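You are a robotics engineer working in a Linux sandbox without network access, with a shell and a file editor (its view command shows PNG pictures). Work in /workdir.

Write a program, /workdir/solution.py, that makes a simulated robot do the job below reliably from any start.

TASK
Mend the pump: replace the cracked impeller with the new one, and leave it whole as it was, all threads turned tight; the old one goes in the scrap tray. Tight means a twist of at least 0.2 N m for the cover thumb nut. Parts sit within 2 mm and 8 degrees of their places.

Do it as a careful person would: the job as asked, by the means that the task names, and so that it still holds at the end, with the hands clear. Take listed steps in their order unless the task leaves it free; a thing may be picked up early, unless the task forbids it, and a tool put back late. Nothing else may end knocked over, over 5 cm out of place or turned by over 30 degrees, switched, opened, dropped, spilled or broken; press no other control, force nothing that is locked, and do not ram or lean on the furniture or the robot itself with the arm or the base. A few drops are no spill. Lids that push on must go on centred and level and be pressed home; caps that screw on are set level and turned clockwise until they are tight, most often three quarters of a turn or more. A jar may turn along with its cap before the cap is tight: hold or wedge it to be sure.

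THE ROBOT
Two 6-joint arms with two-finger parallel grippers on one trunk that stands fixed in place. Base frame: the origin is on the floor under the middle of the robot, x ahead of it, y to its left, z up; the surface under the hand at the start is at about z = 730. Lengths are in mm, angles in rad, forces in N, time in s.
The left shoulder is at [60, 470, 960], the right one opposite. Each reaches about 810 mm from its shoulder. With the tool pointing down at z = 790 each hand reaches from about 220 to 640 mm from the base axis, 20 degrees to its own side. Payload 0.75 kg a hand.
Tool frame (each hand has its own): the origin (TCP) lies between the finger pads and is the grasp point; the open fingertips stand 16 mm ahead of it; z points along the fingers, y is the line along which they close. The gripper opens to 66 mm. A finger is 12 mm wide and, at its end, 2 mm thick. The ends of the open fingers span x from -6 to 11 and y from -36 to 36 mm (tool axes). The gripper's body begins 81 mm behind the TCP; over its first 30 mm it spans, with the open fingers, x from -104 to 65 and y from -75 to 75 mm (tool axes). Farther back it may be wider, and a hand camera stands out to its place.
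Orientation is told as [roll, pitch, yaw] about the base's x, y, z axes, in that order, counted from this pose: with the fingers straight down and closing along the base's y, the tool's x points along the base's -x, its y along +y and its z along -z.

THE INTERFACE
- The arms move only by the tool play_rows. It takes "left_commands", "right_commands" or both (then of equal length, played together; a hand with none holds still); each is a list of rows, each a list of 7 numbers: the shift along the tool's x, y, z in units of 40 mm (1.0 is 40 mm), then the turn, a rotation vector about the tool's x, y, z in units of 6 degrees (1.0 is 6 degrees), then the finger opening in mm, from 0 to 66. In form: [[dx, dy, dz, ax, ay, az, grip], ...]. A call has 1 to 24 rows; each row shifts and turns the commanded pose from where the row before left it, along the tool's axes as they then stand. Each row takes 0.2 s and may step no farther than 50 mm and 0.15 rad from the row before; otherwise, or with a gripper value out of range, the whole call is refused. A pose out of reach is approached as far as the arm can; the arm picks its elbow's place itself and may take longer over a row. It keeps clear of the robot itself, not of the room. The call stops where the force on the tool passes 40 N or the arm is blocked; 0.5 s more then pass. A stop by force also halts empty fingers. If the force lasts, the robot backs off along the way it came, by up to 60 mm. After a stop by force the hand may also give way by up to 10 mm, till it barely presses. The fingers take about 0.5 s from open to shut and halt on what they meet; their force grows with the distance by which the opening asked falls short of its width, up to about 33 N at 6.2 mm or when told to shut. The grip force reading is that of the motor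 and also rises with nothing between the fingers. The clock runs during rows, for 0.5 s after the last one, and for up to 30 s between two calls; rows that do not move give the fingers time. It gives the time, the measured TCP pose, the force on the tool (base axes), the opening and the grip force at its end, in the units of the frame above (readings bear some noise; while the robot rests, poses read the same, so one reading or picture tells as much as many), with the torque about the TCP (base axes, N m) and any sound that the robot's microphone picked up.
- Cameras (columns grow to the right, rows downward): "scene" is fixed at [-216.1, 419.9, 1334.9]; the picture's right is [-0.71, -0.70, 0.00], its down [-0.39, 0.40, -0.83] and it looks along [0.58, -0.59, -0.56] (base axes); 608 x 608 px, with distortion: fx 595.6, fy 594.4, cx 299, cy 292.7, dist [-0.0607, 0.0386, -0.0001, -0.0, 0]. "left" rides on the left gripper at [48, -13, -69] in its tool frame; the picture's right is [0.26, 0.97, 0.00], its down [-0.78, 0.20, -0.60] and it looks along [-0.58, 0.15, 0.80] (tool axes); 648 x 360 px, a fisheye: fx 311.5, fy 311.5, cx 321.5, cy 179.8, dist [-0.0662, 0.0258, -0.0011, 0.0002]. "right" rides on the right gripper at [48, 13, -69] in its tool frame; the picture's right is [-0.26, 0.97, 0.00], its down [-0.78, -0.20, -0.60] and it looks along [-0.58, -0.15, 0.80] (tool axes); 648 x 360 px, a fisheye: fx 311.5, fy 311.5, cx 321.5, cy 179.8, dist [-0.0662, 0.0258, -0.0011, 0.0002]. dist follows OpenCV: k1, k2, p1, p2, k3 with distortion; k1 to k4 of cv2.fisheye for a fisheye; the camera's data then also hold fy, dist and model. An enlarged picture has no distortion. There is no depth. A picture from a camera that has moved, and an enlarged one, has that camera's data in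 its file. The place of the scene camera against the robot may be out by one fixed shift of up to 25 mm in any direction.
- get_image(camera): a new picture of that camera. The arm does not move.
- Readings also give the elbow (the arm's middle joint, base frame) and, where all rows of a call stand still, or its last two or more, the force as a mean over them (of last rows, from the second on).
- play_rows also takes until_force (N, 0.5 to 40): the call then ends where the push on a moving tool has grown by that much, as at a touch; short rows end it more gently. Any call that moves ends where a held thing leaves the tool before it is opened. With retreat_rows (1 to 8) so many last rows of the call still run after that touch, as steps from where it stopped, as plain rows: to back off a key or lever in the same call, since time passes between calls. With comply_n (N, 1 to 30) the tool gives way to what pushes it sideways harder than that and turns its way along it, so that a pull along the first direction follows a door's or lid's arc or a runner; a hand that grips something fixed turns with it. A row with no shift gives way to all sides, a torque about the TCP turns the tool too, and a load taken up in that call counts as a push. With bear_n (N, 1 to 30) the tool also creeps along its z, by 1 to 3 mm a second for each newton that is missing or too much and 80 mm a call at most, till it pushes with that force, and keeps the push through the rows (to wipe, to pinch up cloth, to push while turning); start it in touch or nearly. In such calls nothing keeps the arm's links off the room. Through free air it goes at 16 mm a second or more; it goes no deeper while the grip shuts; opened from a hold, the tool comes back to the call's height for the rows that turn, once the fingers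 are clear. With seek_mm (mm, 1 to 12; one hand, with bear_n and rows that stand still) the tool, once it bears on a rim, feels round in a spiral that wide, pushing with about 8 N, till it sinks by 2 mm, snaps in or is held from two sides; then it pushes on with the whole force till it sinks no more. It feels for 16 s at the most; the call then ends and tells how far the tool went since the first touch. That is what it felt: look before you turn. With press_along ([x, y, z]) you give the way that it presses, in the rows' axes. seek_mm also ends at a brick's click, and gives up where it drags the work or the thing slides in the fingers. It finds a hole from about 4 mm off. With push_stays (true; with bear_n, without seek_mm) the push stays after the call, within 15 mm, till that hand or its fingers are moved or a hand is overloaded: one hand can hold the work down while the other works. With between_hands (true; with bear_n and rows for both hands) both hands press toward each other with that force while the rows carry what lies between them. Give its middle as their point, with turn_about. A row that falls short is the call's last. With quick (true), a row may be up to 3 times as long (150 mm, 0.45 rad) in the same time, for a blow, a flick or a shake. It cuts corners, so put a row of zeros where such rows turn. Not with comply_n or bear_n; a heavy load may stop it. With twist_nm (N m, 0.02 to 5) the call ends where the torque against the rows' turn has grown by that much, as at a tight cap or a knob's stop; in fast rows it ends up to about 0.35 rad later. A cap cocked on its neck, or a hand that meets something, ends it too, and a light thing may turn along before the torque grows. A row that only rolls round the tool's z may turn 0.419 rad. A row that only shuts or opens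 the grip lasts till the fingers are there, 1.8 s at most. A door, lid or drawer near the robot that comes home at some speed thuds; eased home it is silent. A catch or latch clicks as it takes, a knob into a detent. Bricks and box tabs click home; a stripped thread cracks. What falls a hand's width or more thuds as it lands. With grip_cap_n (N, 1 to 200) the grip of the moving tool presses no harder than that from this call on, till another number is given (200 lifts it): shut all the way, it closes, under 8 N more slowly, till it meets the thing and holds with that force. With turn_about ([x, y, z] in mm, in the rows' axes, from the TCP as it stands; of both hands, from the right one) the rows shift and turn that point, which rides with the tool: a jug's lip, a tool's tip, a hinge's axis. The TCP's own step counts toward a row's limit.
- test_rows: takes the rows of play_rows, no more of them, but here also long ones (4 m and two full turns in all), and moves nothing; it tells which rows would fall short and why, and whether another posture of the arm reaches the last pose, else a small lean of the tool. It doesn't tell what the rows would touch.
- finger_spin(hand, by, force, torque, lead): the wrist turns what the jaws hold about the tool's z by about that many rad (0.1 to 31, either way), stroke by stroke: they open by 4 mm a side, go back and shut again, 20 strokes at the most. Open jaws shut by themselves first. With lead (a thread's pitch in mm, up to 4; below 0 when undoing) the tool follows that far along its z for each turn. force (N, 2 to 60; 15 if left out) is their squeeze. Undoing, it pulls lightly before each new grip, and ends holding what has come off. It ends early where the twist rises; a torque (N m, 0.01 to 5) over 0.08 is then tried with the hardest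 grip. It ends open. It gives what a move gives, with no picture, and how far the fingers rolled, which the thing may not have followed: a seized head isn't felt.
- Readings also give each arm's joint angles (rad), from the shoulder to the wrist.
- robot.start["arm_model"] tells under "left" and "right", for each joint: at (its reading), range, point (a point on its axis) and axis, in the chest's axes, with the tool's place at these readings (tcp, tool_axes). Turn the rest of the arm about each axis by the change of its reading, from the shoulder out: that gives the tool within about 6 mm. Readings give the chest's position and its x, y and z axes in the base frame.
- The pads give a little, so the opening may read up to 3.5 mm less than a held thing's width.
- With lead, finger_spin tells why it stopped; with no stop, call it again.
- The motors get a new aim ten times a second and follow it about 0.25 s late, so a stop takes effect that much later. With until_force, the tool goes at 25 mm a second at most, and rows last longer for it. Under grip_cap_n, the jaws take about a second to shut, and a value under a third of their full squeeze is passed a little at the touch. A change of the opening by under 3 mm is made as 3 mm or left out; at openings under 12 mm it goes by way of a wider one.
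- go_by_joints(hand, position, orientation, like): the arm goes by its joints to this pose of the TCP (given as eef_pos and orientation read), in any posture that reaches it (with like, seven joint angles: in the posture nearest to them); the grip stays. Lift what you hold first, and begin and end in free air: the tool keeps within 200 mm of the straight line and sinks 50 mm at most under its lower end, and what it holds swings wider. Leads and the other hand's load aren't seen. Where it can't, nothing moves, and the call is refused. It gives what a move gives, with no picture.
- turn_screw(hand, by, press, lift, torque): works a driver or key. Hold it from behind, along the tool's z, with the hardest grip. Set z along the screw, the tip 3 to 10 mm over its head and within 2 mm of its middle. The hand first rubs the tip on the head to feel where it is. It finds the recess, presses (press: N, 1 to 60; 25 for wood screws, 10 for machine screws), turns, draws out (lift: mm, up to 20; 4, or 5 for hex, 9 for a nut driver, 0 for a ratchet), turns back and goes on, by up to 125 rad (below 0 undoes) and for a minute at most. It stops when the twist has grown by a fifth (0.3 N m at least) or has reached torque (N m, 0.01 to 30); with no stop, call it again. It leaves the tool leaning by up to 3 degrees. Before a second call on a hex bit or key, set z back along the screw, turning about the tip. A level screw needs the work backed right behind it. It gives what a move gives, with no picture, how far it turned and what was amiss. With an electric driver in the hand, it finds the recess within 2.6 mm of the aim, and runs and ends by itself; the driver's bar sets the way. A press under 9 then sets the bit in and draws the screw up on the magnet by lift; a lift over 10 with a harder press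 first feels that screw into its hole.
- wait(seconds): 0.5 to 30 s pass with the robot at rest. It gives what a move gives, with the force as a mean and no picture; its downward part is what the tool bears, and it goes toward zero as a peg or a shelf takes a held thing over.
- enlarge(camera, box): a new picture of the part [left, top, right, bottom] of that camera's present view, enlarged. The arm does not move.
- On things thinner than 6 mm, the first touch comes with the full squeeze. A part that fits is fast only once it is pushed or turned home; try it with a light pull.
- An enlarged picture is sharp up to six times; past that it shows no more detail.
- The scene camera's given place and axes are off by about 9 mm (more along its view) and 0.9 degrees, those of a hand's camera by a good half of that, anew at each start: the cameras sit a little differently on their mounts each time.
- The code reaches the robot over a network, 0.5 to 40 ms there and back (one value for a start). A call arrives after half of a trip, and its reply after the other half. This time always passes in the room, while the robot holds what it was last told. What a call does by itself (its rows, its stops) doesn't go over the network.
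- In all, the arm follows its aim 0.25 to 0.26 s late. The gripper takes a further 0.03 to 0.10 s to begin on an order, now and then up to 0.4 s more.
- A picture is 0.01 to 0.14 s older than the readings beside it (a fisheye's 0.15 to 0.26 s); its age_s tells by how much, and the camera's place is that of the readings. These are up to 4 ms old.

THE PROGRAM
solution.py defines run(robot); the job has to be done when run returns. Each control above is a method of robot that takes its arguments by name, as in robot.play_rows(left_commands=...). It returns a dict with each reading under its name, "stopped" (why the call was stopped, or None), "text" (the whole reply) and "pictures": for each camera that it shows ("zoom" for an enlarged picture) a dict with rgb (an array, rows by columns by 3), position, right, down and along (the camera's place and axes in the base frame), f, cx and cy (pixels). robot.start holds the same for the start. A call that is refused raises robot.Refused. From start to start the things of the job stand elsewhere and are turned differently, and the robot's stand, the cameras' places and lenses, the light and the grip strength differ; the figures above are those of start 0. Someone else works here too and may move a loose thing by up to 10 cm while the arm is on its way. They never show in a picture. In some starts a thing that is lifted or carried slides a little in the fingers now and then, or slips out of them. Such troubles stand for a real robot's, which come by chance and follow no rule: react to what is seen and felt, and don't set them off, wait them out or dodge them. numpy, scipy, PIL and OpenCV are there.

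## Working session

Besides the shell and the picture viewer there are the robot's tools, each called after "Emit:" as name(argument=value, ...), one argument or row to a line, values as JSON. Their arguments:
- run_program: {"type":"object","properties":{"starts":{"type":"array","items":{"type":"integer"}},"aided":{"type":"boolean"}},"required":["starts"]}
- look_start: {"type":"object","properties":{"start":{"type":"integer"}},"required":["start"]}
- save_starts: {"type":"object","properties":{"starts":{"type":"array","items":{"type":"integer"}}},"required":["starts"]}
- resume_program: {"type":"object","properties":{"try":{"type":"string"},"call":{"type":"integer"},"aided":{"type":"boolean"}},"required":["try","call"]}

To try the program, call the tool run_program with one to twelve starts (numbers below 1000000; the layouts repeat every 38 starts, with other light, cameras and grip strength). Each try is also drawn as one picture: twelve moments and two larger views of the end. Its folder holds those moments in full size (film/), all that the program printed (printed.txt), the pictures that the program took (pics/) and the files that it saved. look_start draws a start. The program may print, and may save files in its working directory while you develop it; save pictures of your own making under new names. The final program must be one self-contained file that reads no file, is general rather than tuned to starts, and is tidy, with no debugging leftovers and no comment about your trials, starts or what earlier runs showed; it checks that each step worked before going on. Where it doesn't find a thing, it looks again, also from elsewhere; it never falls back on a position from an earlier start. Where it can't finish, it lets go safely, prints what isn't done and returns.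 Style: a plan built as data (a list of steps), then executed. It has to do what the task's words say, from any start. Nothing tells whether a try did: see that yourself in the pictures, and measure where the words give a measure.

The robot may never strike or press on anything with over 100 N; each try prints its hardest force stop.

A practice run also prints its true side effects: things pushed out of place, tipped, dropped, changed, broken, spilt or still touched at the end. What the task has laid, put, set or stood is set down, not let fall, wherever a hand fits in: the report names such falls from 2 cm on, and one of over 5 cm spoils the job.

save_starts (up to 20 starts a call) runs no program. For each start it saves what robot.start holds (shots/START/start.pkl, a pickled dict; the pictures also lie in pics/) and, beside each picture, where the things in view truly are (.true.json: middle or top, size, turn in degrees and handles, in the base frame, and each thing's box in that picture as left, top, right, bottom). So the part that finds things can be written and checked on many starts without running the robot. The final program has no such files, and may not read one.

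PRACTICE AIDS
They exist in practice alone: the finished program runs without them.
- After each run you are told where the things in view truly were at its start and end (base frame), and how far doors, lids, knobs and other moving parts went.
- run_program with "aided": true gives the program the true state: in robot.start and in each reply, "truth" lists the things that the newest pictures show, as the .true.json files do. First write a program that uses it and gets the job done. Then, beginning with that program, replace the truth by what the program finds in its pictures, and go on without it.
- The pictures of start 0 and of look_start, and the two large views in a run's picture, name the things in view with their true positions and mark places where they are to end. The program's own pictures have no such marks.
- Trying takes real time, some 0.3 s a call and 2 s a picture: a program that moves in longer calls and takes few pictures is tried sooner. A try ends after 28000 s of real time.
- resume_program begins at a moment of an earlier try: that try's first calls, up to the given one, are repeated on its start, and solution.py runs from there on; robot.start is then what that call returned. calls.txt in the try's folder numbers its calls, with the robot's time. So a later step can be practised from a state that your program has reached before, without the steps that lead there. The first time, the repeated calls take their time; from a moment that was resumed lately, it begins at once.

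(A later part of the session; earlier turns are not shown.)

```bash
cd /workdir && cat src/f_scene.py src/h_plan.py
```

```text
# ---------------------------------------------------------------- what is where

TRAVEL_Z = 846.0
PLATFORM = upright((-320, 0, BENCH)), [(500, 900, 1, 105)]
WORK_AREA = np.array([400.0, 20.0, BENCH])


class Scene:
    """The things of the job, where they are thought to be, and the ways of finding that out."""

    def __init__(self, robot):
        self.robot = robot
        self.arms = [Arm(robot, "left"), Arm(robot, "right")]
        self.pump, self.cover, self.tray = pump_body(), pump_cover(), scrap_tray()
        self.old, self.new = impeller("cracked impeller", DARK, 200), impeller("new impeller", BLUE, 4)
        self.nuts = [thumb_nut("left thumb nut", 1), thumb_nut("right thumb nut", -1)]
        self.things = [self.pump, self.cover, self.tray, self.old, self.new, *self.nuts]
        for thing in self.things:
            thing.pose = upright(WORK_AREA)
        for part in [self.old, self.cover, *self.nuts]:
            part.seated, part.pose = True, self.seat_of(part)

    def seat_of(self, part, yaw=0.0):
        return self.pump.pose @ upright(part.seat.place, yaw)

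    def holder(self, thing):
        return next((arm for arm in self.arms if arm.held is thing), None)

    def members(self, thing):
        """A thing and the parts that sit in it."""
        return [thing] + [part for part in self.things if part.seated and thing is self.pump]

    def solids(self, thing):
        solids = list(thing.solids)
        for part in self.members(thing)[1:]:
            if not (self.cover.seated and part in (self.old, self.new)):
                solids += placed(part.solids, inv(thing.pose) @ part.pose)
        return solids

    def put_at(self, thing, pose):
        change = pose @ inv(thing.pose)
        for member in self.members(thing):
            member.pose, member.lost = change @ member.pose, False

    def backdrop(self, arm, thing):
        """What else the arm's camera has before it."""
        rest = [other for other in self.things if not other.lost and other not in self.members(thing)]
        return [arm.fingers()] + [(other.solids, inv(arm.camera) @ other.pose) for other in rest]

    # ---- moving about

    def aloft(self, arm, tool):
        """The pose, raised till the hand and its load pass over everything."""
        points = hand_points(arm.grip)
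        if arm.held:
            points = np.vstack([points, carry(arm.hold, arm.held.points)])
        return arm.eased(raised(tool, max(TRAVEL_Z - carry(tool, points)[:, 2].min(), 0)))

    def rise(self, arm):
        goal = self.aloft(arm, arm.pose)
        if goal[2, 3] > arm.pose[2, 3] + 3:
            arm.step(goal, stride=20)

    def rest(self, arm):
        goal = pointing_down((280, np.sign(arm.shoulder[1]) * 380, 1050), 0)
        if np.linalg.norm(goal[:3, 3] - arm.pose[:3, 3]) > 60:
            self.rise(arm)
            arm.step(goal)

    def travel(self, arm, goal):
        """Go over everything to a pose, with the other arm out of the way."""
        self.rest(self.arms[arm is self.arms[0]])
        if np.linalg.norm(arm.miss(goal, (0, 0, 0)) * (1, 1, 0, 60, 60, 60)) > 10:
            self.rise(arm)
            above = self.aloft(arm, goal)
            if above[2, 3] > goal[2, 3] + 3:
                arm.step(above)
        arm.step(goal, stride=20 if goal[2, 3] < arm.pose[2, 3] - 3 and arm.pose[2, 3] < 920 else 40)

    def view(self, arm, point, height, swing=0.0):
        """Bring the camera so high over a point, looking at it past the open fingers."""
        yaw = arm.azimuth(point) + swing
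        back = 0.3 * height - 48
        tool = pointing_down(point + (-back * np.cos(yaw), -back * np.sin(yaw), height - 69), yaw)
        if not arm.held:
            arm.grip = 66.0
        self.travel(arm, self.aloft(arm, tool))

    # ---- seeing

    def look(self, arm):
        """Take a picture; check by it how the load is held and, if the pump shows, where the arm is."""
        picture = arm.look()
        if arm.held:
            self.check_hold(arm, picture)
        if not self.pump.lost:
            fit = arm.sight(picture, self.solids(self.pump), self.pump.pose, self.backdrop(arm, self.pump))
            picture.has_pump = fit.sure
            report(self, arm, picture, fit, 'pump', picture.has_pump)  #D
            if picture.has_pump:
                arm.learn(fit)
        if arm.held:
            arm.held.pose = arm.pose @ arm.hold
        return picture

    def check_hold(self, arm, picture):
        """Find how the held thing sits between the fingers."""
        thing = arm.held
        if not arm.holds(thing):
            raise Trouble(f"the {thing} is no longer in the fingers")
        guess, about = inv(arm.mount) @ arm.hold, inv(arm.hold) @ frame(thing.pad)
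        others = self.backdrop(arm, thing)
        fit = Fit(picture, thing.solids, guess, spread((2, 0.4, 2), (0.7, 3, 3)), others, about, (12, 8, 5, 3, 2))
        if fit.support < 0.6:
            for tilt in (0, -0.25, 0.25):
                start = slid(picture, thing.solids, guess @ about @ nudge([0, 0, 0, 0, tilt, 0]) @ inv(about), others, 40)[1]
                other = Fit(picture, thing.solids, guess, spread((6, 0.4, 6), (1, 12, 8)), others, about,
                            (14, 10, 8, 5, 3, 2), start)
                if other.support > fit.support + 0.1:
                    fit = other
        picture.has_load = fit.good
        report_hold(self, arm, picture, fit)  #D
        if fit.good:
            arm.hold = arm.mount @ fit.pose

    def spot(self, arm, picture, thing, middle, half):
        """Look for a thing anywhere on the bench round a middle."""
        solids, others, fits = self.solids(thing), self.backdrop(arm, thing), []
        for place in likely_places(picture, arm.camera, thing.marks, np.r_[middle[:2], BENCH], half):
            poses = [upright(place, yaw_of(thing.pose) + wrap(yaw, thing.period or 1))
                     for yaw in np.arange(0, thing.period + 0.01, 0.26)]
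            starts = [slid(picture, solids, inv(arm.camera) @ pose, others, 12) for pose in poses]
            best = np.argmax([score for score, _ in starts])
            fit = arm.sight(picture, solids, poses[best], others, spread((15, 15, 0.3), (0.2, 0.2, 15)), starts[best][1])
            report(self, arm, picture, fit, f'spot {thing} {place[:2].round()}', fit.sure)  #D
            if fit.sure and not self.taken(thing, arm.camera @ fit.pose):
                fits.append(fit)
        if fits:
            self.put_at(thing, arm.learn(max(fits, key=lambda fit: fit.support ** 2 * fit.seen)))
        return bool(fits)

    def taken(self, thing, pose):
        """Whether a thing in this pose would stand in another's place."""
        others = [other for other in self.things
                  if not (other.lost or other.seated or other is thing or self.tray in (other, thing) or self.holder(other))]
        return any(gap(pose[None, :3, 3], other.pose, other.bulk) < 3 for other in others)

    def resight(self, arm, thing):
        """Take a new look at a thing that is expected under the hand."""
        picture = self.look(arm)
        if thing.seated:
            if not picture.has_pump:
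                self.calibrate(arm)
                raise Trouble("the pump didn't show as expected")
            return
        play = spread((3, 3, 0.3), (0.2, 0.2, 5 if thing.period else 0.1))
        fit = arm.sight(picture, thing.solids, thing.pose, self.backdrop(arm, thing), play)
        report(self, arm, picture, fit, f'resight {thing}', fit.sure)  #D
        if fit.sure:
            self.put_at(thing, arm.learn(fit))
        elif not self.spot(arm, picture, thing, thing.pose[:3, 3], (150, 150)):
            thing.lost = True
            raise Trouble(f"the {thing} is not where it was")

    def nearest(self, point, free=False):
        busy = [arm for arm in self.arms if arm.held and not free]
        return min(busy or self.arms, key=lambda arm: np.linalg.norm(point - arm.shoulder))

    def search(self, thing):
        """Look for a thing where it was last, round about that, and then over the whole bench."""
        last = np.r_[thing.pose[:2, 3], BENCH]
        views = [(last, 250, swing) for swing in (0, 1.4, -1.4)] if np.any(last != WORK_AREA) else []
        wide = [WORK_AREA + (x, y, 0) for x in (-110, 70) for y in (140, -140)]
        wide.sort(key=lambda point: np.linalg.norm(point - last))
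        views += [(point, height, swing) for height, swing in ((350, 0.5), (240, -1.2)) for point in wide]
        for point, height, swing in views:
            arm = self.nearest(point)
            self.view(arm, point, height, swing * np.sign(arm.shoulder[1]))
            picture = self.look(arm)
            if self.spot(arm, picture, thing, WORK_AREA, (250, 400)):
                return
        raise Trouble(f"the {thing} can't be found")

    def calibrate(self, arm):
        """Learn an arm's errors from views of the pump."""
        sightings = 0
        for height, swing in ((170, 0.0), (140, 1.0), (150, -1.0), (220, 0.5)):
            self.view(arm, carry(self.pump.pose, UP * FLANGE_Z), height, swing * np.sign(arm.shoulder[1]))
            picture = self.look(arm)
            self.glance(arm, picture)
            sightings += picture.has_pump
            if sightings == 2:
                return
        raise Trouble("the pump can't be made out")

    def glance(self, arm, picture):
        """Note whatever is still to be found in a picture."""
        for thing in (self.pump, self.new, self.tray):
            if thing.lost:
                self.spot(arm, picture, thing, WORK_AREA, (250, 400))

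    def survey(self):
        for arm in self.arms:
            pictures = [Picture(self.robot.start["pictures"][arm.name])]
            if not arm.find_mount(pictures[0]):
                arm.find_mount(arm.look())
            if self.pump.lost:
                self.spot(arm, pictures[0], self.pump, WORK_AREA, (250, 400))
        if self.pump.lost:
            self.search(self.pump)
        arm = self.nearest(self.pump.pose[:3, 3])
        self.view(arm, carry(self.pump.pose, UP * FLANGE_Z), 190)
        self.pump.lost = True
        if not self.spot(arm, arm.look(), self.pump, self.pump.pose[:3, 3], (100, 100)):
            raise Trouble("the pump can't be made out")
        yaw = wrap(yaw_of(self.pump.pose), np.pi)
        self.put_at(self.pump, upright((*self.pump.pose[:2, 3], BENCH), yaw if abs(yaw) > 0.2 else 0.0))
        for arm in sorted(self.arms, key=lambda other: other is not arm):
            self.calibrate(arm)
        for thing in (self.new, self.tray):
            if thing.lost:
                self.search(thing)
# ---------------------------------------------------------------- the plan

TRIES = 5


def make_plan(job):
    """The steps: what each is to bring about, the method that does it, and its arguments."""
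    plan = [("find the pump, the new impeller and the scrap tray", job.survey)]
    for nut in job.nuts:
        plan += [(f"unscrew the {nut}", job.unscrew, nut), (f"lay the {nut} aside", job.lay_aside, nut)]
    plan += [("lay the cover aside", job.lay_aside, job.cover),
             ("put the cracked impeller in the scrap tray", job.scrap, job.old),
             ("fit the new impeller", job.fit, job.new),
             ("fit the cover", job.fit, job.cover)]
    plan += [(f"screw the {nut} on tight", job.screw_on, nut) for nut in job.nuts]
    return plan + [("move the hands clear", job.clear_hands)]


def attempt(job, aim, method, *arguments):
    """Do a step, again and again if it meets trouble; tell whether it was done."""
    for count in range(TRIES):
        try:
            if count:
                job.recover()
            method(*arguments)
            return True
        except (Trouble, job.robot.Refused) as trouble:
            print(f"Trying to {aim}: {trouble}.")
            say('TROUBLE', aim, trouble)  #D
    return False


def run(robot):
    robot = dev_robot(robot)  #D
    job = Job(robot)
    plan = make_plan(job)
    plan = dev_plan(job, plan)  #D
    while plan and attempt(job, *plan[0]):
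        dev_done(job, plan)  #D
        plan.pop(0)
    if plan:
        attempt(job, "let go safely", job.recover)
        print("Not done: " + "; ".join(step[0] for step in plan) + ".")
    else:
        print("The pump is mended.")
```

```bash
cd /workdir && cat src/g_job.py; cat devtools.py; cat build.py
```

```text
# ---------------------------------------------------------------- the work

LEANS = (0.0, 0.12, 0.24, 0.36)
YAWS = np.radians(np.arange(0, 360, 15))
FREE_BENCH = (-160, -280), (100, 220)   # corners of the room round the pump, in its frame
SPARE_OPENING = 16.0
GRASP_WITHIN = spread((0.8, 0.8, 1.2), 1)
SEAT_WITHIN = spread((0.45, 0.45, 1.5), (0.7, 0.7, 0.5))
THREAD = 6 * 2 * np.pi      # the turn from tight to free; a turn is 1 mm
SNUG, TIGHT = 0.18, 0.28    # N m at the wrist


class Job(Scene):
    """Choosing how to handle the things, and handling them."""

    # ---- choosing

    def strain(self, arm, tools, thing):
        """How awkward it is to handle a thing in each of these tool poses; infinite where it can't be done."""
        high = tools.copy()
        high[:, 2, 3] = np.maximum(tools[:, 2, 3], TRAVEL_Z + thing.waist + 11)
        stretch, roll = np.maximum(arm.stretch(tools), arm.stretch(high)), np.abs(arm.roll(tools))
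        cost = (np.maximum(stretch - 545, 0) / 15) ** 2 + 0.2 * roll ** 2 + 84 * (1 + tools[:, 2, 2])
        able = (stretch < FULL_STRETCH - 2) & (roll < FULL_ROLL + 0.01)
        cost[~able] = np.inf
        low = able & (tools[:, 2, 3] < BENCH + FLANGE_Z)
        if low.any():
            hands = hand_points(thing.width + SPARE_OPENING) @ tools[low, :3, :3].mT + tools[low, None, :3, 3]
            room = self.room(hands, thing)
            cost[low] += np.where(room < 3, np.inf, np.maximum(25 - room, 0) ** 2 / 40)
        return cost

    def room(self, points, thing):
        """How far each set of points is from everything but the thing."""
        bodies = [(other.pose, other.bulk) for other in self.things
                  if not (other is thing or other.seated or other.lost or self.holder(other))]
        return np.min([gap(points, pose, bulk) for pose, bulk in [PLATFORM, *bodies]], 0)

    def choose(self, thing, targets=None, costs=0.0, ways=None):
        """The best arm, hold and target for a thing, or None. ways: the arms and leans allowed."""
        holder, best = self.holder(thing), (np.inf, None)
        grasps = [(0.0, holder, holder.hold)] if holder else []
        for arm, lean in [] if holder else ways or [(arm, lean) for arm in self.arms for lean in LEANS]:
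            holds = [thing.hold(yaw, lean) for yaw in YAWS]
            strains = self.strain(arm, thing.pose @ np.linalg.inv(holds), thing)
            grasps += [(cost, arm, hold) for cost, hold in zip(strains, holds)]
        for cost, arm, hold in sorted(grasps, key=lambda grasp: grasp[0]):
            if cost + np.min(costs) >= best[0]:
                break
            totals = [cost] if targets is None else cost + costs + self.strain(arm, targets @ inv(hold), thing)
            if min(totals) < best[0]:
                best = min(totals), (arm, hold, None if targets is None else targets[np.argmin(totals)])
        say('choose', thing, best[0], best[1] and (best[1][0].name, targets is not None and best[1][2][:3, 3]))  #D
        return best[1]

    def bare_places(self, thing, shared):
        """Poses on the free bench near the pump, with their costs. shared: both hands are to reach them."""
        places = [(x, y, 0) for x in range(-140, 90, 15) for y in range(-240, 220, 15)]
        poses = np.array([upright(place, yaw) for place in places for yaw in YAWS[::2]])
        points = thing.points @ poses[:, :3, :3].mT + poses[:, None, :3, 3]
        inside = np.all((points[..., :2] > FREE_BENCH[0]) & (points[..., :2] < FREE_BENCH[1]), (1, 2))
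        room = self.room(carry(self.pump.pose, points), thing)
        costs = np.maximum(30 - room, 0) ** 2 / 60 + np.linalg.norm(poses[:, :3, 3], axis=1) / 80
        poses = self.pump.pose @ poses
        for arm in self.arms if shared else ():
            costs += (np.maximum(np.linalg.norm(poses[:, :2, 3] - arm.shoulder[:2], axis=1) - 540, 0) / 10) ** 2
        return poses[inside & (room > 10)], costs[inside & (room > 10)]

    def turning(self, nut):
        """The arm that turns a nut, its lean, and half a stroke: leaning, it reaches farther but turns less."""
        centre = carry(self.seat_of(nut), UP * nut.waist)
        for lean, half in ((0.0, FULL_ROLL), (0.3, 0.95)):
            arm = self.nearest(centre, free=True)
            if arm.stretch(raised(self.nut_grasp(arm, nut, lean, half), 30)) < FULL_STRETCH:
                return arm, lean, half
        raise Trouble(f"the {nut} is out of reach")

    def nut_grasp(self, arm, nut, lean, roll):
        """The tool's pose on a nut that is on its stud."""
        pose = raised(self.seat_of(nut), min(nut.undone, THREAD) / (2 * np.pi))
        return frame(pose[:3, 3]) @ inv(nut.hold(arm.azimuth(pose[:3, 3]) + roll, lean))

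    # ---- taking and putting

    def approach(self, arm, thing, hold):
        """Bring the open fingers round a thing, looking on the way."""
        for height in (60, 22):
            expected = thing.pose
            arm.grip = thing.width + SPARE_OPENING
            self.travel(arm, arm.eased(raised(thing.pose @ inv(hold), height)))
            self.resight(arm, thing)
            if np.linalg.norm(six_of(inv(expected) @ thing.pose) / spread(15, 20)) > 1:
                raise Moved
        arm.step(thing.pose @ inv(hold), stride=8)
        arm.settle(thing.pose @ inv(hold), GRASP_WITHIN)

    def grip(self, arm, thing):
        arm.squeeze(0, grip_cap_n=thing.grip_force)
        if thing.grip_force < 10:
            arm.note(self.robot.wait(seconds=1.5))
        say('grip', thing, brief(arm))  #D
        if not arm.holds(thing):
            raise Trouble(f"the fingers didn't close on the {thing}")

    def take(self, arm, thing):
        """Lift a gripped thing clear, and see how it is held."""
        hold = inv(arm.pose) @ thing.pose
        arm.held, arm.hold = thing, frame((0, -carry(hold, UP * thing.waist)[1], 0)) @ hold
        clear, thing.seated = thing.seat.entry + 8 if thing.seated else 12, False
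        arm.step(raised(arm.pose, clear), stride=4, free=False)
        self.rise(arm)
        self.look(arm)

    def pick(self, thing, targets=None, costs=0.0, ways=None):
        """Get a thing into a hand that can bring it to one of the targets; tell the arm and that target."""
        for _ in range(8):
            if thing.lost:
                self.search(thing)
            choice = self.choose(thing, targets, costs, ways)
            if choice is None:
                return None
            arm, hold, target = choice
            if arm.held:
                return arm, target
            try:
                self.approach(arm, thing, hold)
            except Moved:
                continue
            self.grip(arm, thing)
            self.take(arm, thing)
        raise Trouble(f"the {thing} can't be picked up")

    def fetch(self, thing, targets=None, costs=0.0, ways=None):
        """As pick, but if need be the thing is first set down where either hand can take it anew."""
        choice = self.pick(thing, targets, costs, ways)
        if choice is None:
            self.lay_aside(thing, shared=True)
            choice = self.pick(thing, targets, costs, ways)
        if choice is None:
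            raise Trouble(f"no hand can bring the {thing} there")
        return choice

    def release(self, arm):
        """Open the fingers and draw them up."""
        thing = arm.held
        thing.pose = arm.pose @ arm.hold
        arm.held = None
        arm.squeeze(thing.width + SPARE_OPENING, grip_cap_n=200)
        arm.step(arm.eased(raised(arm.pose, 35)), stride=10)

    def set_down(self, arm, target):
        """Lower the held thing till it stands, let go and see that it stands there."""
        thing = arm.held
        self.travel(arm, raised(target, 25) @ inv(arm.hold))
        self.look(arm)
        arm.step(raised(target, 5) @ inv(arm.hold), stride=8)
        arm.step(raised(target, -3) @ inv(arm.hold), stride=3, free=False)
        height = (arm.pose @ arm.hold)[2, 3] - target[2, 3]
        say('down', thing, height, brief(arm))  #D
        if height > 7:
            raise Trouble(f"something is in the way of the {thing}")
        self.release(arm)
        thing.pose = upright((*thing.pose[:2, 3], target[2, 3]), yaw_of(thing.pose))
        self.resight(arm, thing)

    def lay_aside(self, thing, shared=False):
        choice = self.pick(thing, *self.bare_places(thing, shared))
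        if choice is None:
            raise Trouble(f"there is no way to lay the {thing} aside")
        self.set_down(*choice)

    def scrap(self, thing):
        """Set a thing down in the tray."""
        for _ in range(4):
            if self.tray.lost:
                self.search(self.tray)
            if not thing.lost and not self.holder(thing) and gap(thing.pose[None, :3, 3], self.tray.pose, self.tray.bulk) < -5:
                return
            expected = self.tray.pose
            arm, target = self.fetch(thing, np.array([raised(expected, 4) @ upright((0, 0, 0), yaw) for yaw in YAWS]))
            self.travel(arm, self.aloft(arm, target @ inv(arm.hold)))
            self.resight(arm, self.tray)
            if np.linalg.norm(self.tray.pose[:3, 3] - expected[:3, 3]) < 12:
                self.set_down(arm, frame(self.tray.pose[:3, 3] - expected[:3, 3]) @ target)
        raise Trouble(f"the {thing} isn't in the tray")

    # ---- fitting

    def height_over(self, arm, target):
        return (arm.pose @ arm.hold)[2, 3] - target[2, 3]

    def lower(self, arm, target):
        """Feel down toward a pose in short steps; tell the height at which the held part comes to rest."""
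        stalls = 0
        while stalls < 2 and self.height_over(arm, target) > -3:
            before = self.height_over(arm, target)
            arm.step(raised(target, before - 4 - 2 * stalls) @ inv(arm.hold), stride=3, free=False)
            stalls = stalls + 1 if before - self.height_over(arm, target) < 1.5 else 0
            say('  lower', self.height_over(arm, target), six_of(inv(target) @ arm.pose @ arm.hold) / spread(1, 1), truth_of(arm.held), brief(arm))  #D
        return self.height_over(arm, target)

    def insert(self, arm, target):
        """Bring the held part onto its guide and down it, trying a little to each side if it catches."""
        part = arm.held
        seat = part.seat
        if part is self.cover:
            above = raised(target, seat.entry + 20) @ inv(arm.hold)
            self.travel(arm, arm.eased(min((above @ frame((0, y, 0)) for y in (-60, 60)), key=arm.stretch)))
            self.look(arm)
        self.travel(arm, raised(target, seat.entry + 14) @ inv(arm.hold))
        for x, y in ((0, 0), (0, 0), (1, 0), (-1, 0), (0, 1), (0, -1), (1, 1), (-1, -1), (1, -1), (-1, 1)):
            self.look(arm)
            aim = frame((x, y, 0)) @ target
            arm.step(raised(aim, seat.entry + 5) @ inv(arm.hold), stride=5)
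            arm.settle(raised(aim, seat.entry + 3.5) @ inv(arm.hold), SEAT_WITHIN, arm.hold[:3, 3])
            if self.lower(arm, aim) < seat.rest + 2.5:
                return
            self.look(arm)  #D
            arm.step(raised(arm.pose, seat.entry + 10 - self.height_over(arm, target)), stride=4, free=False)
        raise Trouble(f"the {part} doesn't go on")

    def fit(self, part):
        """Put a part in its place in the pump."""
        targets = np.array([self.seat_of(part, yaw) for yaw in np.arange(0, 6.28, part.seat.period)])
        arm, target = self.fetch(part, targets)
        self.insert(arm, target)
        self.look(arm)  #D
        self.release(arm)
        part.seated, part.pose = True, target
        self.check_seated(arm, part)

    def check_seated(self, arm, part):
        picture = self.look(arm)
        fit = arm.sight(picture, part.solids, part.pose, self.backdrop(arm, part), spread((1, 1, 2), (1, 1, 3)))
        error = six_of(inv(part.pose) @ arm.camera @ fit.pose)
        report(self, arm, picture, fit, f'seated {part} {error / spread(1, 1)}', fit.good)  #D

    # ---- the nuts

    def stroke(self, arm, nut, angle, **options):
        centre = carry(nut.pose, UP * nut.waist)
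        return arm.swing(centre, angle, **options)

    def regrip(self, arm, nut, lean, start, roll):
        """Let go of a nut, turn the hand back from one roll to another and grip again."""
        arm.squeeze(nut.width + 10)
        self.stroke(arm, nut, start - roll)
        arm.settle(self.nut_grasp(arm, nut, lean, start), spread((1.3, 1.3, 2), 1.5))
        self.grip(arm, nut)

    def reach_nut(self, arm, nut, lean, roll):
        self.approach(arm, nut, inv(self.nut_grasp(arm, nut, lean, roll)) @ nut.pose)
        self.grip(arm, nut)

    def unscrew(self, nut):
        """Turn a nut back till a light pull lifts it off."""
        if not nut.seated:
            return
        arm, lean, half = self.turning(nut)
        self.reach_nut(arm, nut, lean, -half)
        for _ in range(int(THREAD / half)):
            self.stroke(arm, nut, 2 * half)
            say('stroke', nut.undone / 6.283, arm.twist, truth_of(nut), brief(arm))  #D
            if arm.twist > -SNUG:
                nut.undone += 2 * half
            nut.pose = raised(self.seat_of(nut), min(nut.undone, THREAD) / (2 * np.pi))
            if nut.undone > THREAD + 2.5:
                gripped = arm.pose
                arm.step(raised(gripped, 9), stride=3, free=False)
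                rise = arm.pose[2, 3] - gripped[2, 3]
                say('pull', rise, truth_of(nut), brief(arm))  #D
                if rise > 3.5:
                    nut.pose = raised(nut.pose, rise)
                    return self.take(arm, nut)
            self.regrip(arm, nut, lean, -half, half)
        raise Trouble(f"the {nut} doesn't come off")

    def start_nut(self, nut):
        """Set a nut on its stud with the hand turned back, ready for the first stroke."""
        arm, lean, half = self.turning(nut)
        self.fetch(nut, ways=[(arm, lean)])
        nut.undone = THREAD
        tool = self.nut_grasp(arm, nut, lean, half)
        target = self.seat_of(nut)
        target = upright(target[:3, 3], yaw_of(tool @ arm.hold))
        self.insert(arm, target)
        arm.held, nut.seated, nut.pose = None, True, raised(target, nut.seat.rest)

    def screw_on(self, nut):
        """Turn a nut down, the last of the way in short pulls, till the wrist feels it tight."""
        arm, lean, half = self.turning(nut)
        if nut.seated:
            self.reach_nut(arm, nut, lean, half)
        else:
            self.start_nut(nut)
        roll, twists = half, []
        while min(twists[-2:] + [0] * (len(twists) < 2)) < TIGHT and len(twists) < 7:
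            if nut.undone < -THREAD / 2:
                raise Trouble(f"the {nut} doesn't get tight")
            if roll < 0.15 - half:
                self.regrip(arm, nut, lean, half, roll)
                roll = half
            angle = min(roll + half, 0.15 if twists else max(nut.undone - 4.5, 0.35))
            if not self.stroke(arm, nut, -angle, **({"twist_nm": 0.3} if angle > 0.5 else {})):
                angle = roll - arm.roll(arm.pose)
                nut.undone = min(nut.undone, angle)
            roll, nut.undone = roll - angle, nut.undone - angle
            twists = twists + [arm.twist] if arm.twist > SNUG else []
            say('screw', nut.undone / 6.283, arm.twist, truth_of(nut), brief(arm))  #D
        nut.undone, nut.pose = 0.0, self.seat_of(nut)
        arm.squeeze(nut.width + SPARE_OPENING)
        arm.step(arm.eased(raised(arm.pose, 35)), stride=10)
        self.check_seated(arm, nut)

    # ---- ending

    def clear_hands(self):
        for arm in self.arms:
            self.rest(arm)

    def recover(self):
        """After a trouble: see what is still held, let go of the rest, and lift the hands."""
        for arm in self.arms:
            arm.note(self.robot.wait(seconds=0.5))
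            if arm.held and not arm.holds(arm.held):
                arm.held.lost, arm.held.pose, arm.held = True, arm.pose @ arm.hold, None
            if not arm.held and arm.grip < 10:
                arm.squeeze(arm.opening + 12, grip_cap_n=200)
            self.rise(arm)
import pickle, time, os, glob, json
np.set_printoptions(precision=2,suppress=True,linewidth=200)
_out=None; _spy=None
def say(*a):
    global _out
    if _out is None: _out=open('dev.txt','w')
    print(f'[{_spy.n} {_spy.t:.0f}s]' if _spy else '',*[round(x,2) if isinstance(x,float) else x for x in a],file=_out,flush=True)
def _raw(f):
    d=json.load(open(f[:-4]+'.json')); d['rgb']=cv2.imread(f)[...,::-1].copy(); return d
class Spy:
    def __init__(s,robot,resume=None):
        global _spy
        _spy=s; s._r=robot; s.Refused=robot.Refused; s.n=0; s.t=0; s.old=[]; s.f=open('log.pkl','wb'); s.known={}; s.truth=None
        s.start=robot.start
        if resume:
            e=pickle.load(open(f'/workdir/runs/{resume[0]}/log.pkl','rb')); s.start=dict(e['r'])
            s.start['pictures']={k:dict(v,rgb=cv2.imdecode(v['rgb'],1)) for k,v in e['pics'].items()}
        s._add('start',{},s.start)
        if resume: s.n=resume[1]
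    def _add(s,name,kw,r):
        rr={k:v for k,v in r.items() if k!='pictures'}; s.t=r.get('time_s',s.t); s.truth=r.get('truth') or s.truth
        pics={k:dict(v,rgb=cv2.imencode('.png',v['rgb'])[1]) for k,v in (r.get('pictures') or {}).items()}
        pickle.dump(dict(n=s.n,name=name,kw=kw,r=rr,pics=pics,state=state_of(_job) if pics and _job else None),s.f); s.f.flush()
    def __getattr__(s,name):
        def f(**kw):
            s.n+=1
            r=getattr(s._r,name)(**kw); s._add(name,kw,r); return r
        return f
_job=None
def state_of(job):
    return dict(arms=[{k:(v.name if k=='held' and v else v) for k,v in vars(a).items() if k not in('robot','reply')} for a in job.arms],
                things=[{k:v for k,v in vars(t).items() if k in('seated','lost','pose','undone','flipped','tries')} for t in job.things])
def load_state(job,st):
    for t,d in zip(job.things,st['things']): vars(t).update(d)
    for a,d in zip(job.arms,st['arms']):
        vars(a).update(d); a.held=next((t for t in job.things if t.name==d['held']),None)
def dev_robot(robot): return Spy(robot,RESUME)
def dev_plan(job,plan):
    global _job
    _job=job
    if RESUME:
        st=pickle.load(open(f'/workdir/runs/{RESUME[0]}/state{RESUME[1]}.pkl','rb')); load_state(job,st)
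        plan=plan[len(plan)-st['left']:]
    if STEPS: 
        global _cut
        _cut=max(len(plan)-STEPS,0); plan=plan[:STEPS]
    if 'experiment' in globals(): plan=[('experiment',experiment,job)]
    return plan
_cut=0
def dev_done(job,plan):
    st=state_of(job); st['left']=len(plan)-1+_cut; pickle.dump(st,open(f'state{_spy.n}.pkl','wb')); say('DONE',plan[0][0],'cpu',time.process_time())
_names={'left thumb nut':'cover thumb nut','right thumb nut':'cover thumb nut','cover':'pump cover'}
def truth_of(thing):
    c=[t for t in _spy.truth or [] if t['name']==_names.get(thing.name,thing.name)]
    if not c: return ''
    arm=_job.holder(thing); P=arm.pose@arm.hold if arm else thing.pose
    t=min(c,key=lambda t:np.linalg.norm(np.array(t['centre'])-P[:3,3]))
    return f"T({t['centre'][0]:.0f},{t['centre'][1]:.0f},{t['centre'][2]:.0f} y{wrap(t['yaw']+90,360):.0f} t{t['tilt']})"
def pose_text(P): return f"({P[0,3]:.1f},{P[1,3]:.1f},{P[2,3]:.1f} y{np.degrees(yaw_of(P)):.1f} t{np.degrees(tilt_of(P)):.1f})"
def report(job,arm,picture,fit,name,ok):
    cam=arm.true_pose(arm.joints,fit.lesson[0])@arm.mount; d=six_of(inv(arm.pose)@arm.true_pose(arm.joints,fit.lesson[0]))/spread(1,1)
    th=next((t for t in job.things[1:] if t.name in name),None)
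    say(arm.name[0],name,'OK' if ok else 'no',f'{fit.support:.2f}/{fit.seen:.0f}','arm',d.round(1),pose_text(cam@fit.pose) if name!='pump' else '',truth_of(th) if th else '')
    _draw(picture,fit)
def report_hold(job,arm,picture,fit):
    H=arm.mount@fit.pose; w=carry(H,UP*arm.held.waist)
    say(arm.name[0],'hold',arm.held,f'{fit.support:.2f}/{fit.seen:.0f}','waist',w.round(1),'change',(turn_of(H@inv(arm.hold))*57.3).round(1),pose_text(arm.pose@H),truth_of(arm.held),'open',arm.opening)
    _draw(picture,fit)
def _draw(p,fit):
    p.fits=getattr(p,'fits',[])+[fit]; draw(p,p.fits,'')
def draw(p,fits,name,sc=2):
    if _spy.old: return
    im=cv2.resize(np.clip(p.rgb[...,::-1]*170,0,255).astype(np.uint8),None,fx=sc,fy=sc,interpolation=cv2.INTER_CUBIC)
    for f in fits:
        if not hasattr(f,'misses'): continue
        px=p.project(carry(f.pose,f.edges.points))
        for q,m,c in zip(px,f.misses,f.clear):
            cv2.circle(im,tuple(np.round(((q+.5)*sc-.5)*16).astype(int)),16,(0,255,0) if c>.25 and abs(m)<1.2 else (255,0,255),-1,cv2.LINE_AA,4)
    cv2.putText(im,f'{_spy.n} {name}',(10,30),0,1,(0,255,255),2)
    cv2.imwrite(f'fit{_spy.n:04d}.jpg',im)
def brief(a):
    r,h=a.reply,a.name
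    return f"F={r[h+'_ft_force']} M={r[h+'_moment']} open={r[h+'_opening']} ff={r[h+'_finger_force']} lag={(a.lag*1000).round()}"
"""build.py final | dev [resume_folder call] [steps=N] [x=file]"""
import sys,glob,re
src='\n\n'.join(open(f).read().strip('\n')+'\n' for f in sorted(glob.glob('/workdir/src/[a-y]_*.py')))
a=sys.argv[1:]
if a[0]=='final':
    src=''.join(l for l in src.splitlines(True) if not l.rstrip().endswith('#D'))
else:
    opt=dict(x.split('=') for x in a if '=' in x); a=[x for x in a if '=' not in x]
    src+=open('/workdir/devtools.py').read()+f"\nRESUME={(a[1],int(a[2])) if len(a)>1 else None}\nSTEPS={opt.get('steps')}\n"
    if 'x' in opt: src+=open(opt['x']).read()
compile(src,'solution.py','exec'); open('/workdir/solution.py','w').write(src); print(len(src.splitlines()),'lines')
```

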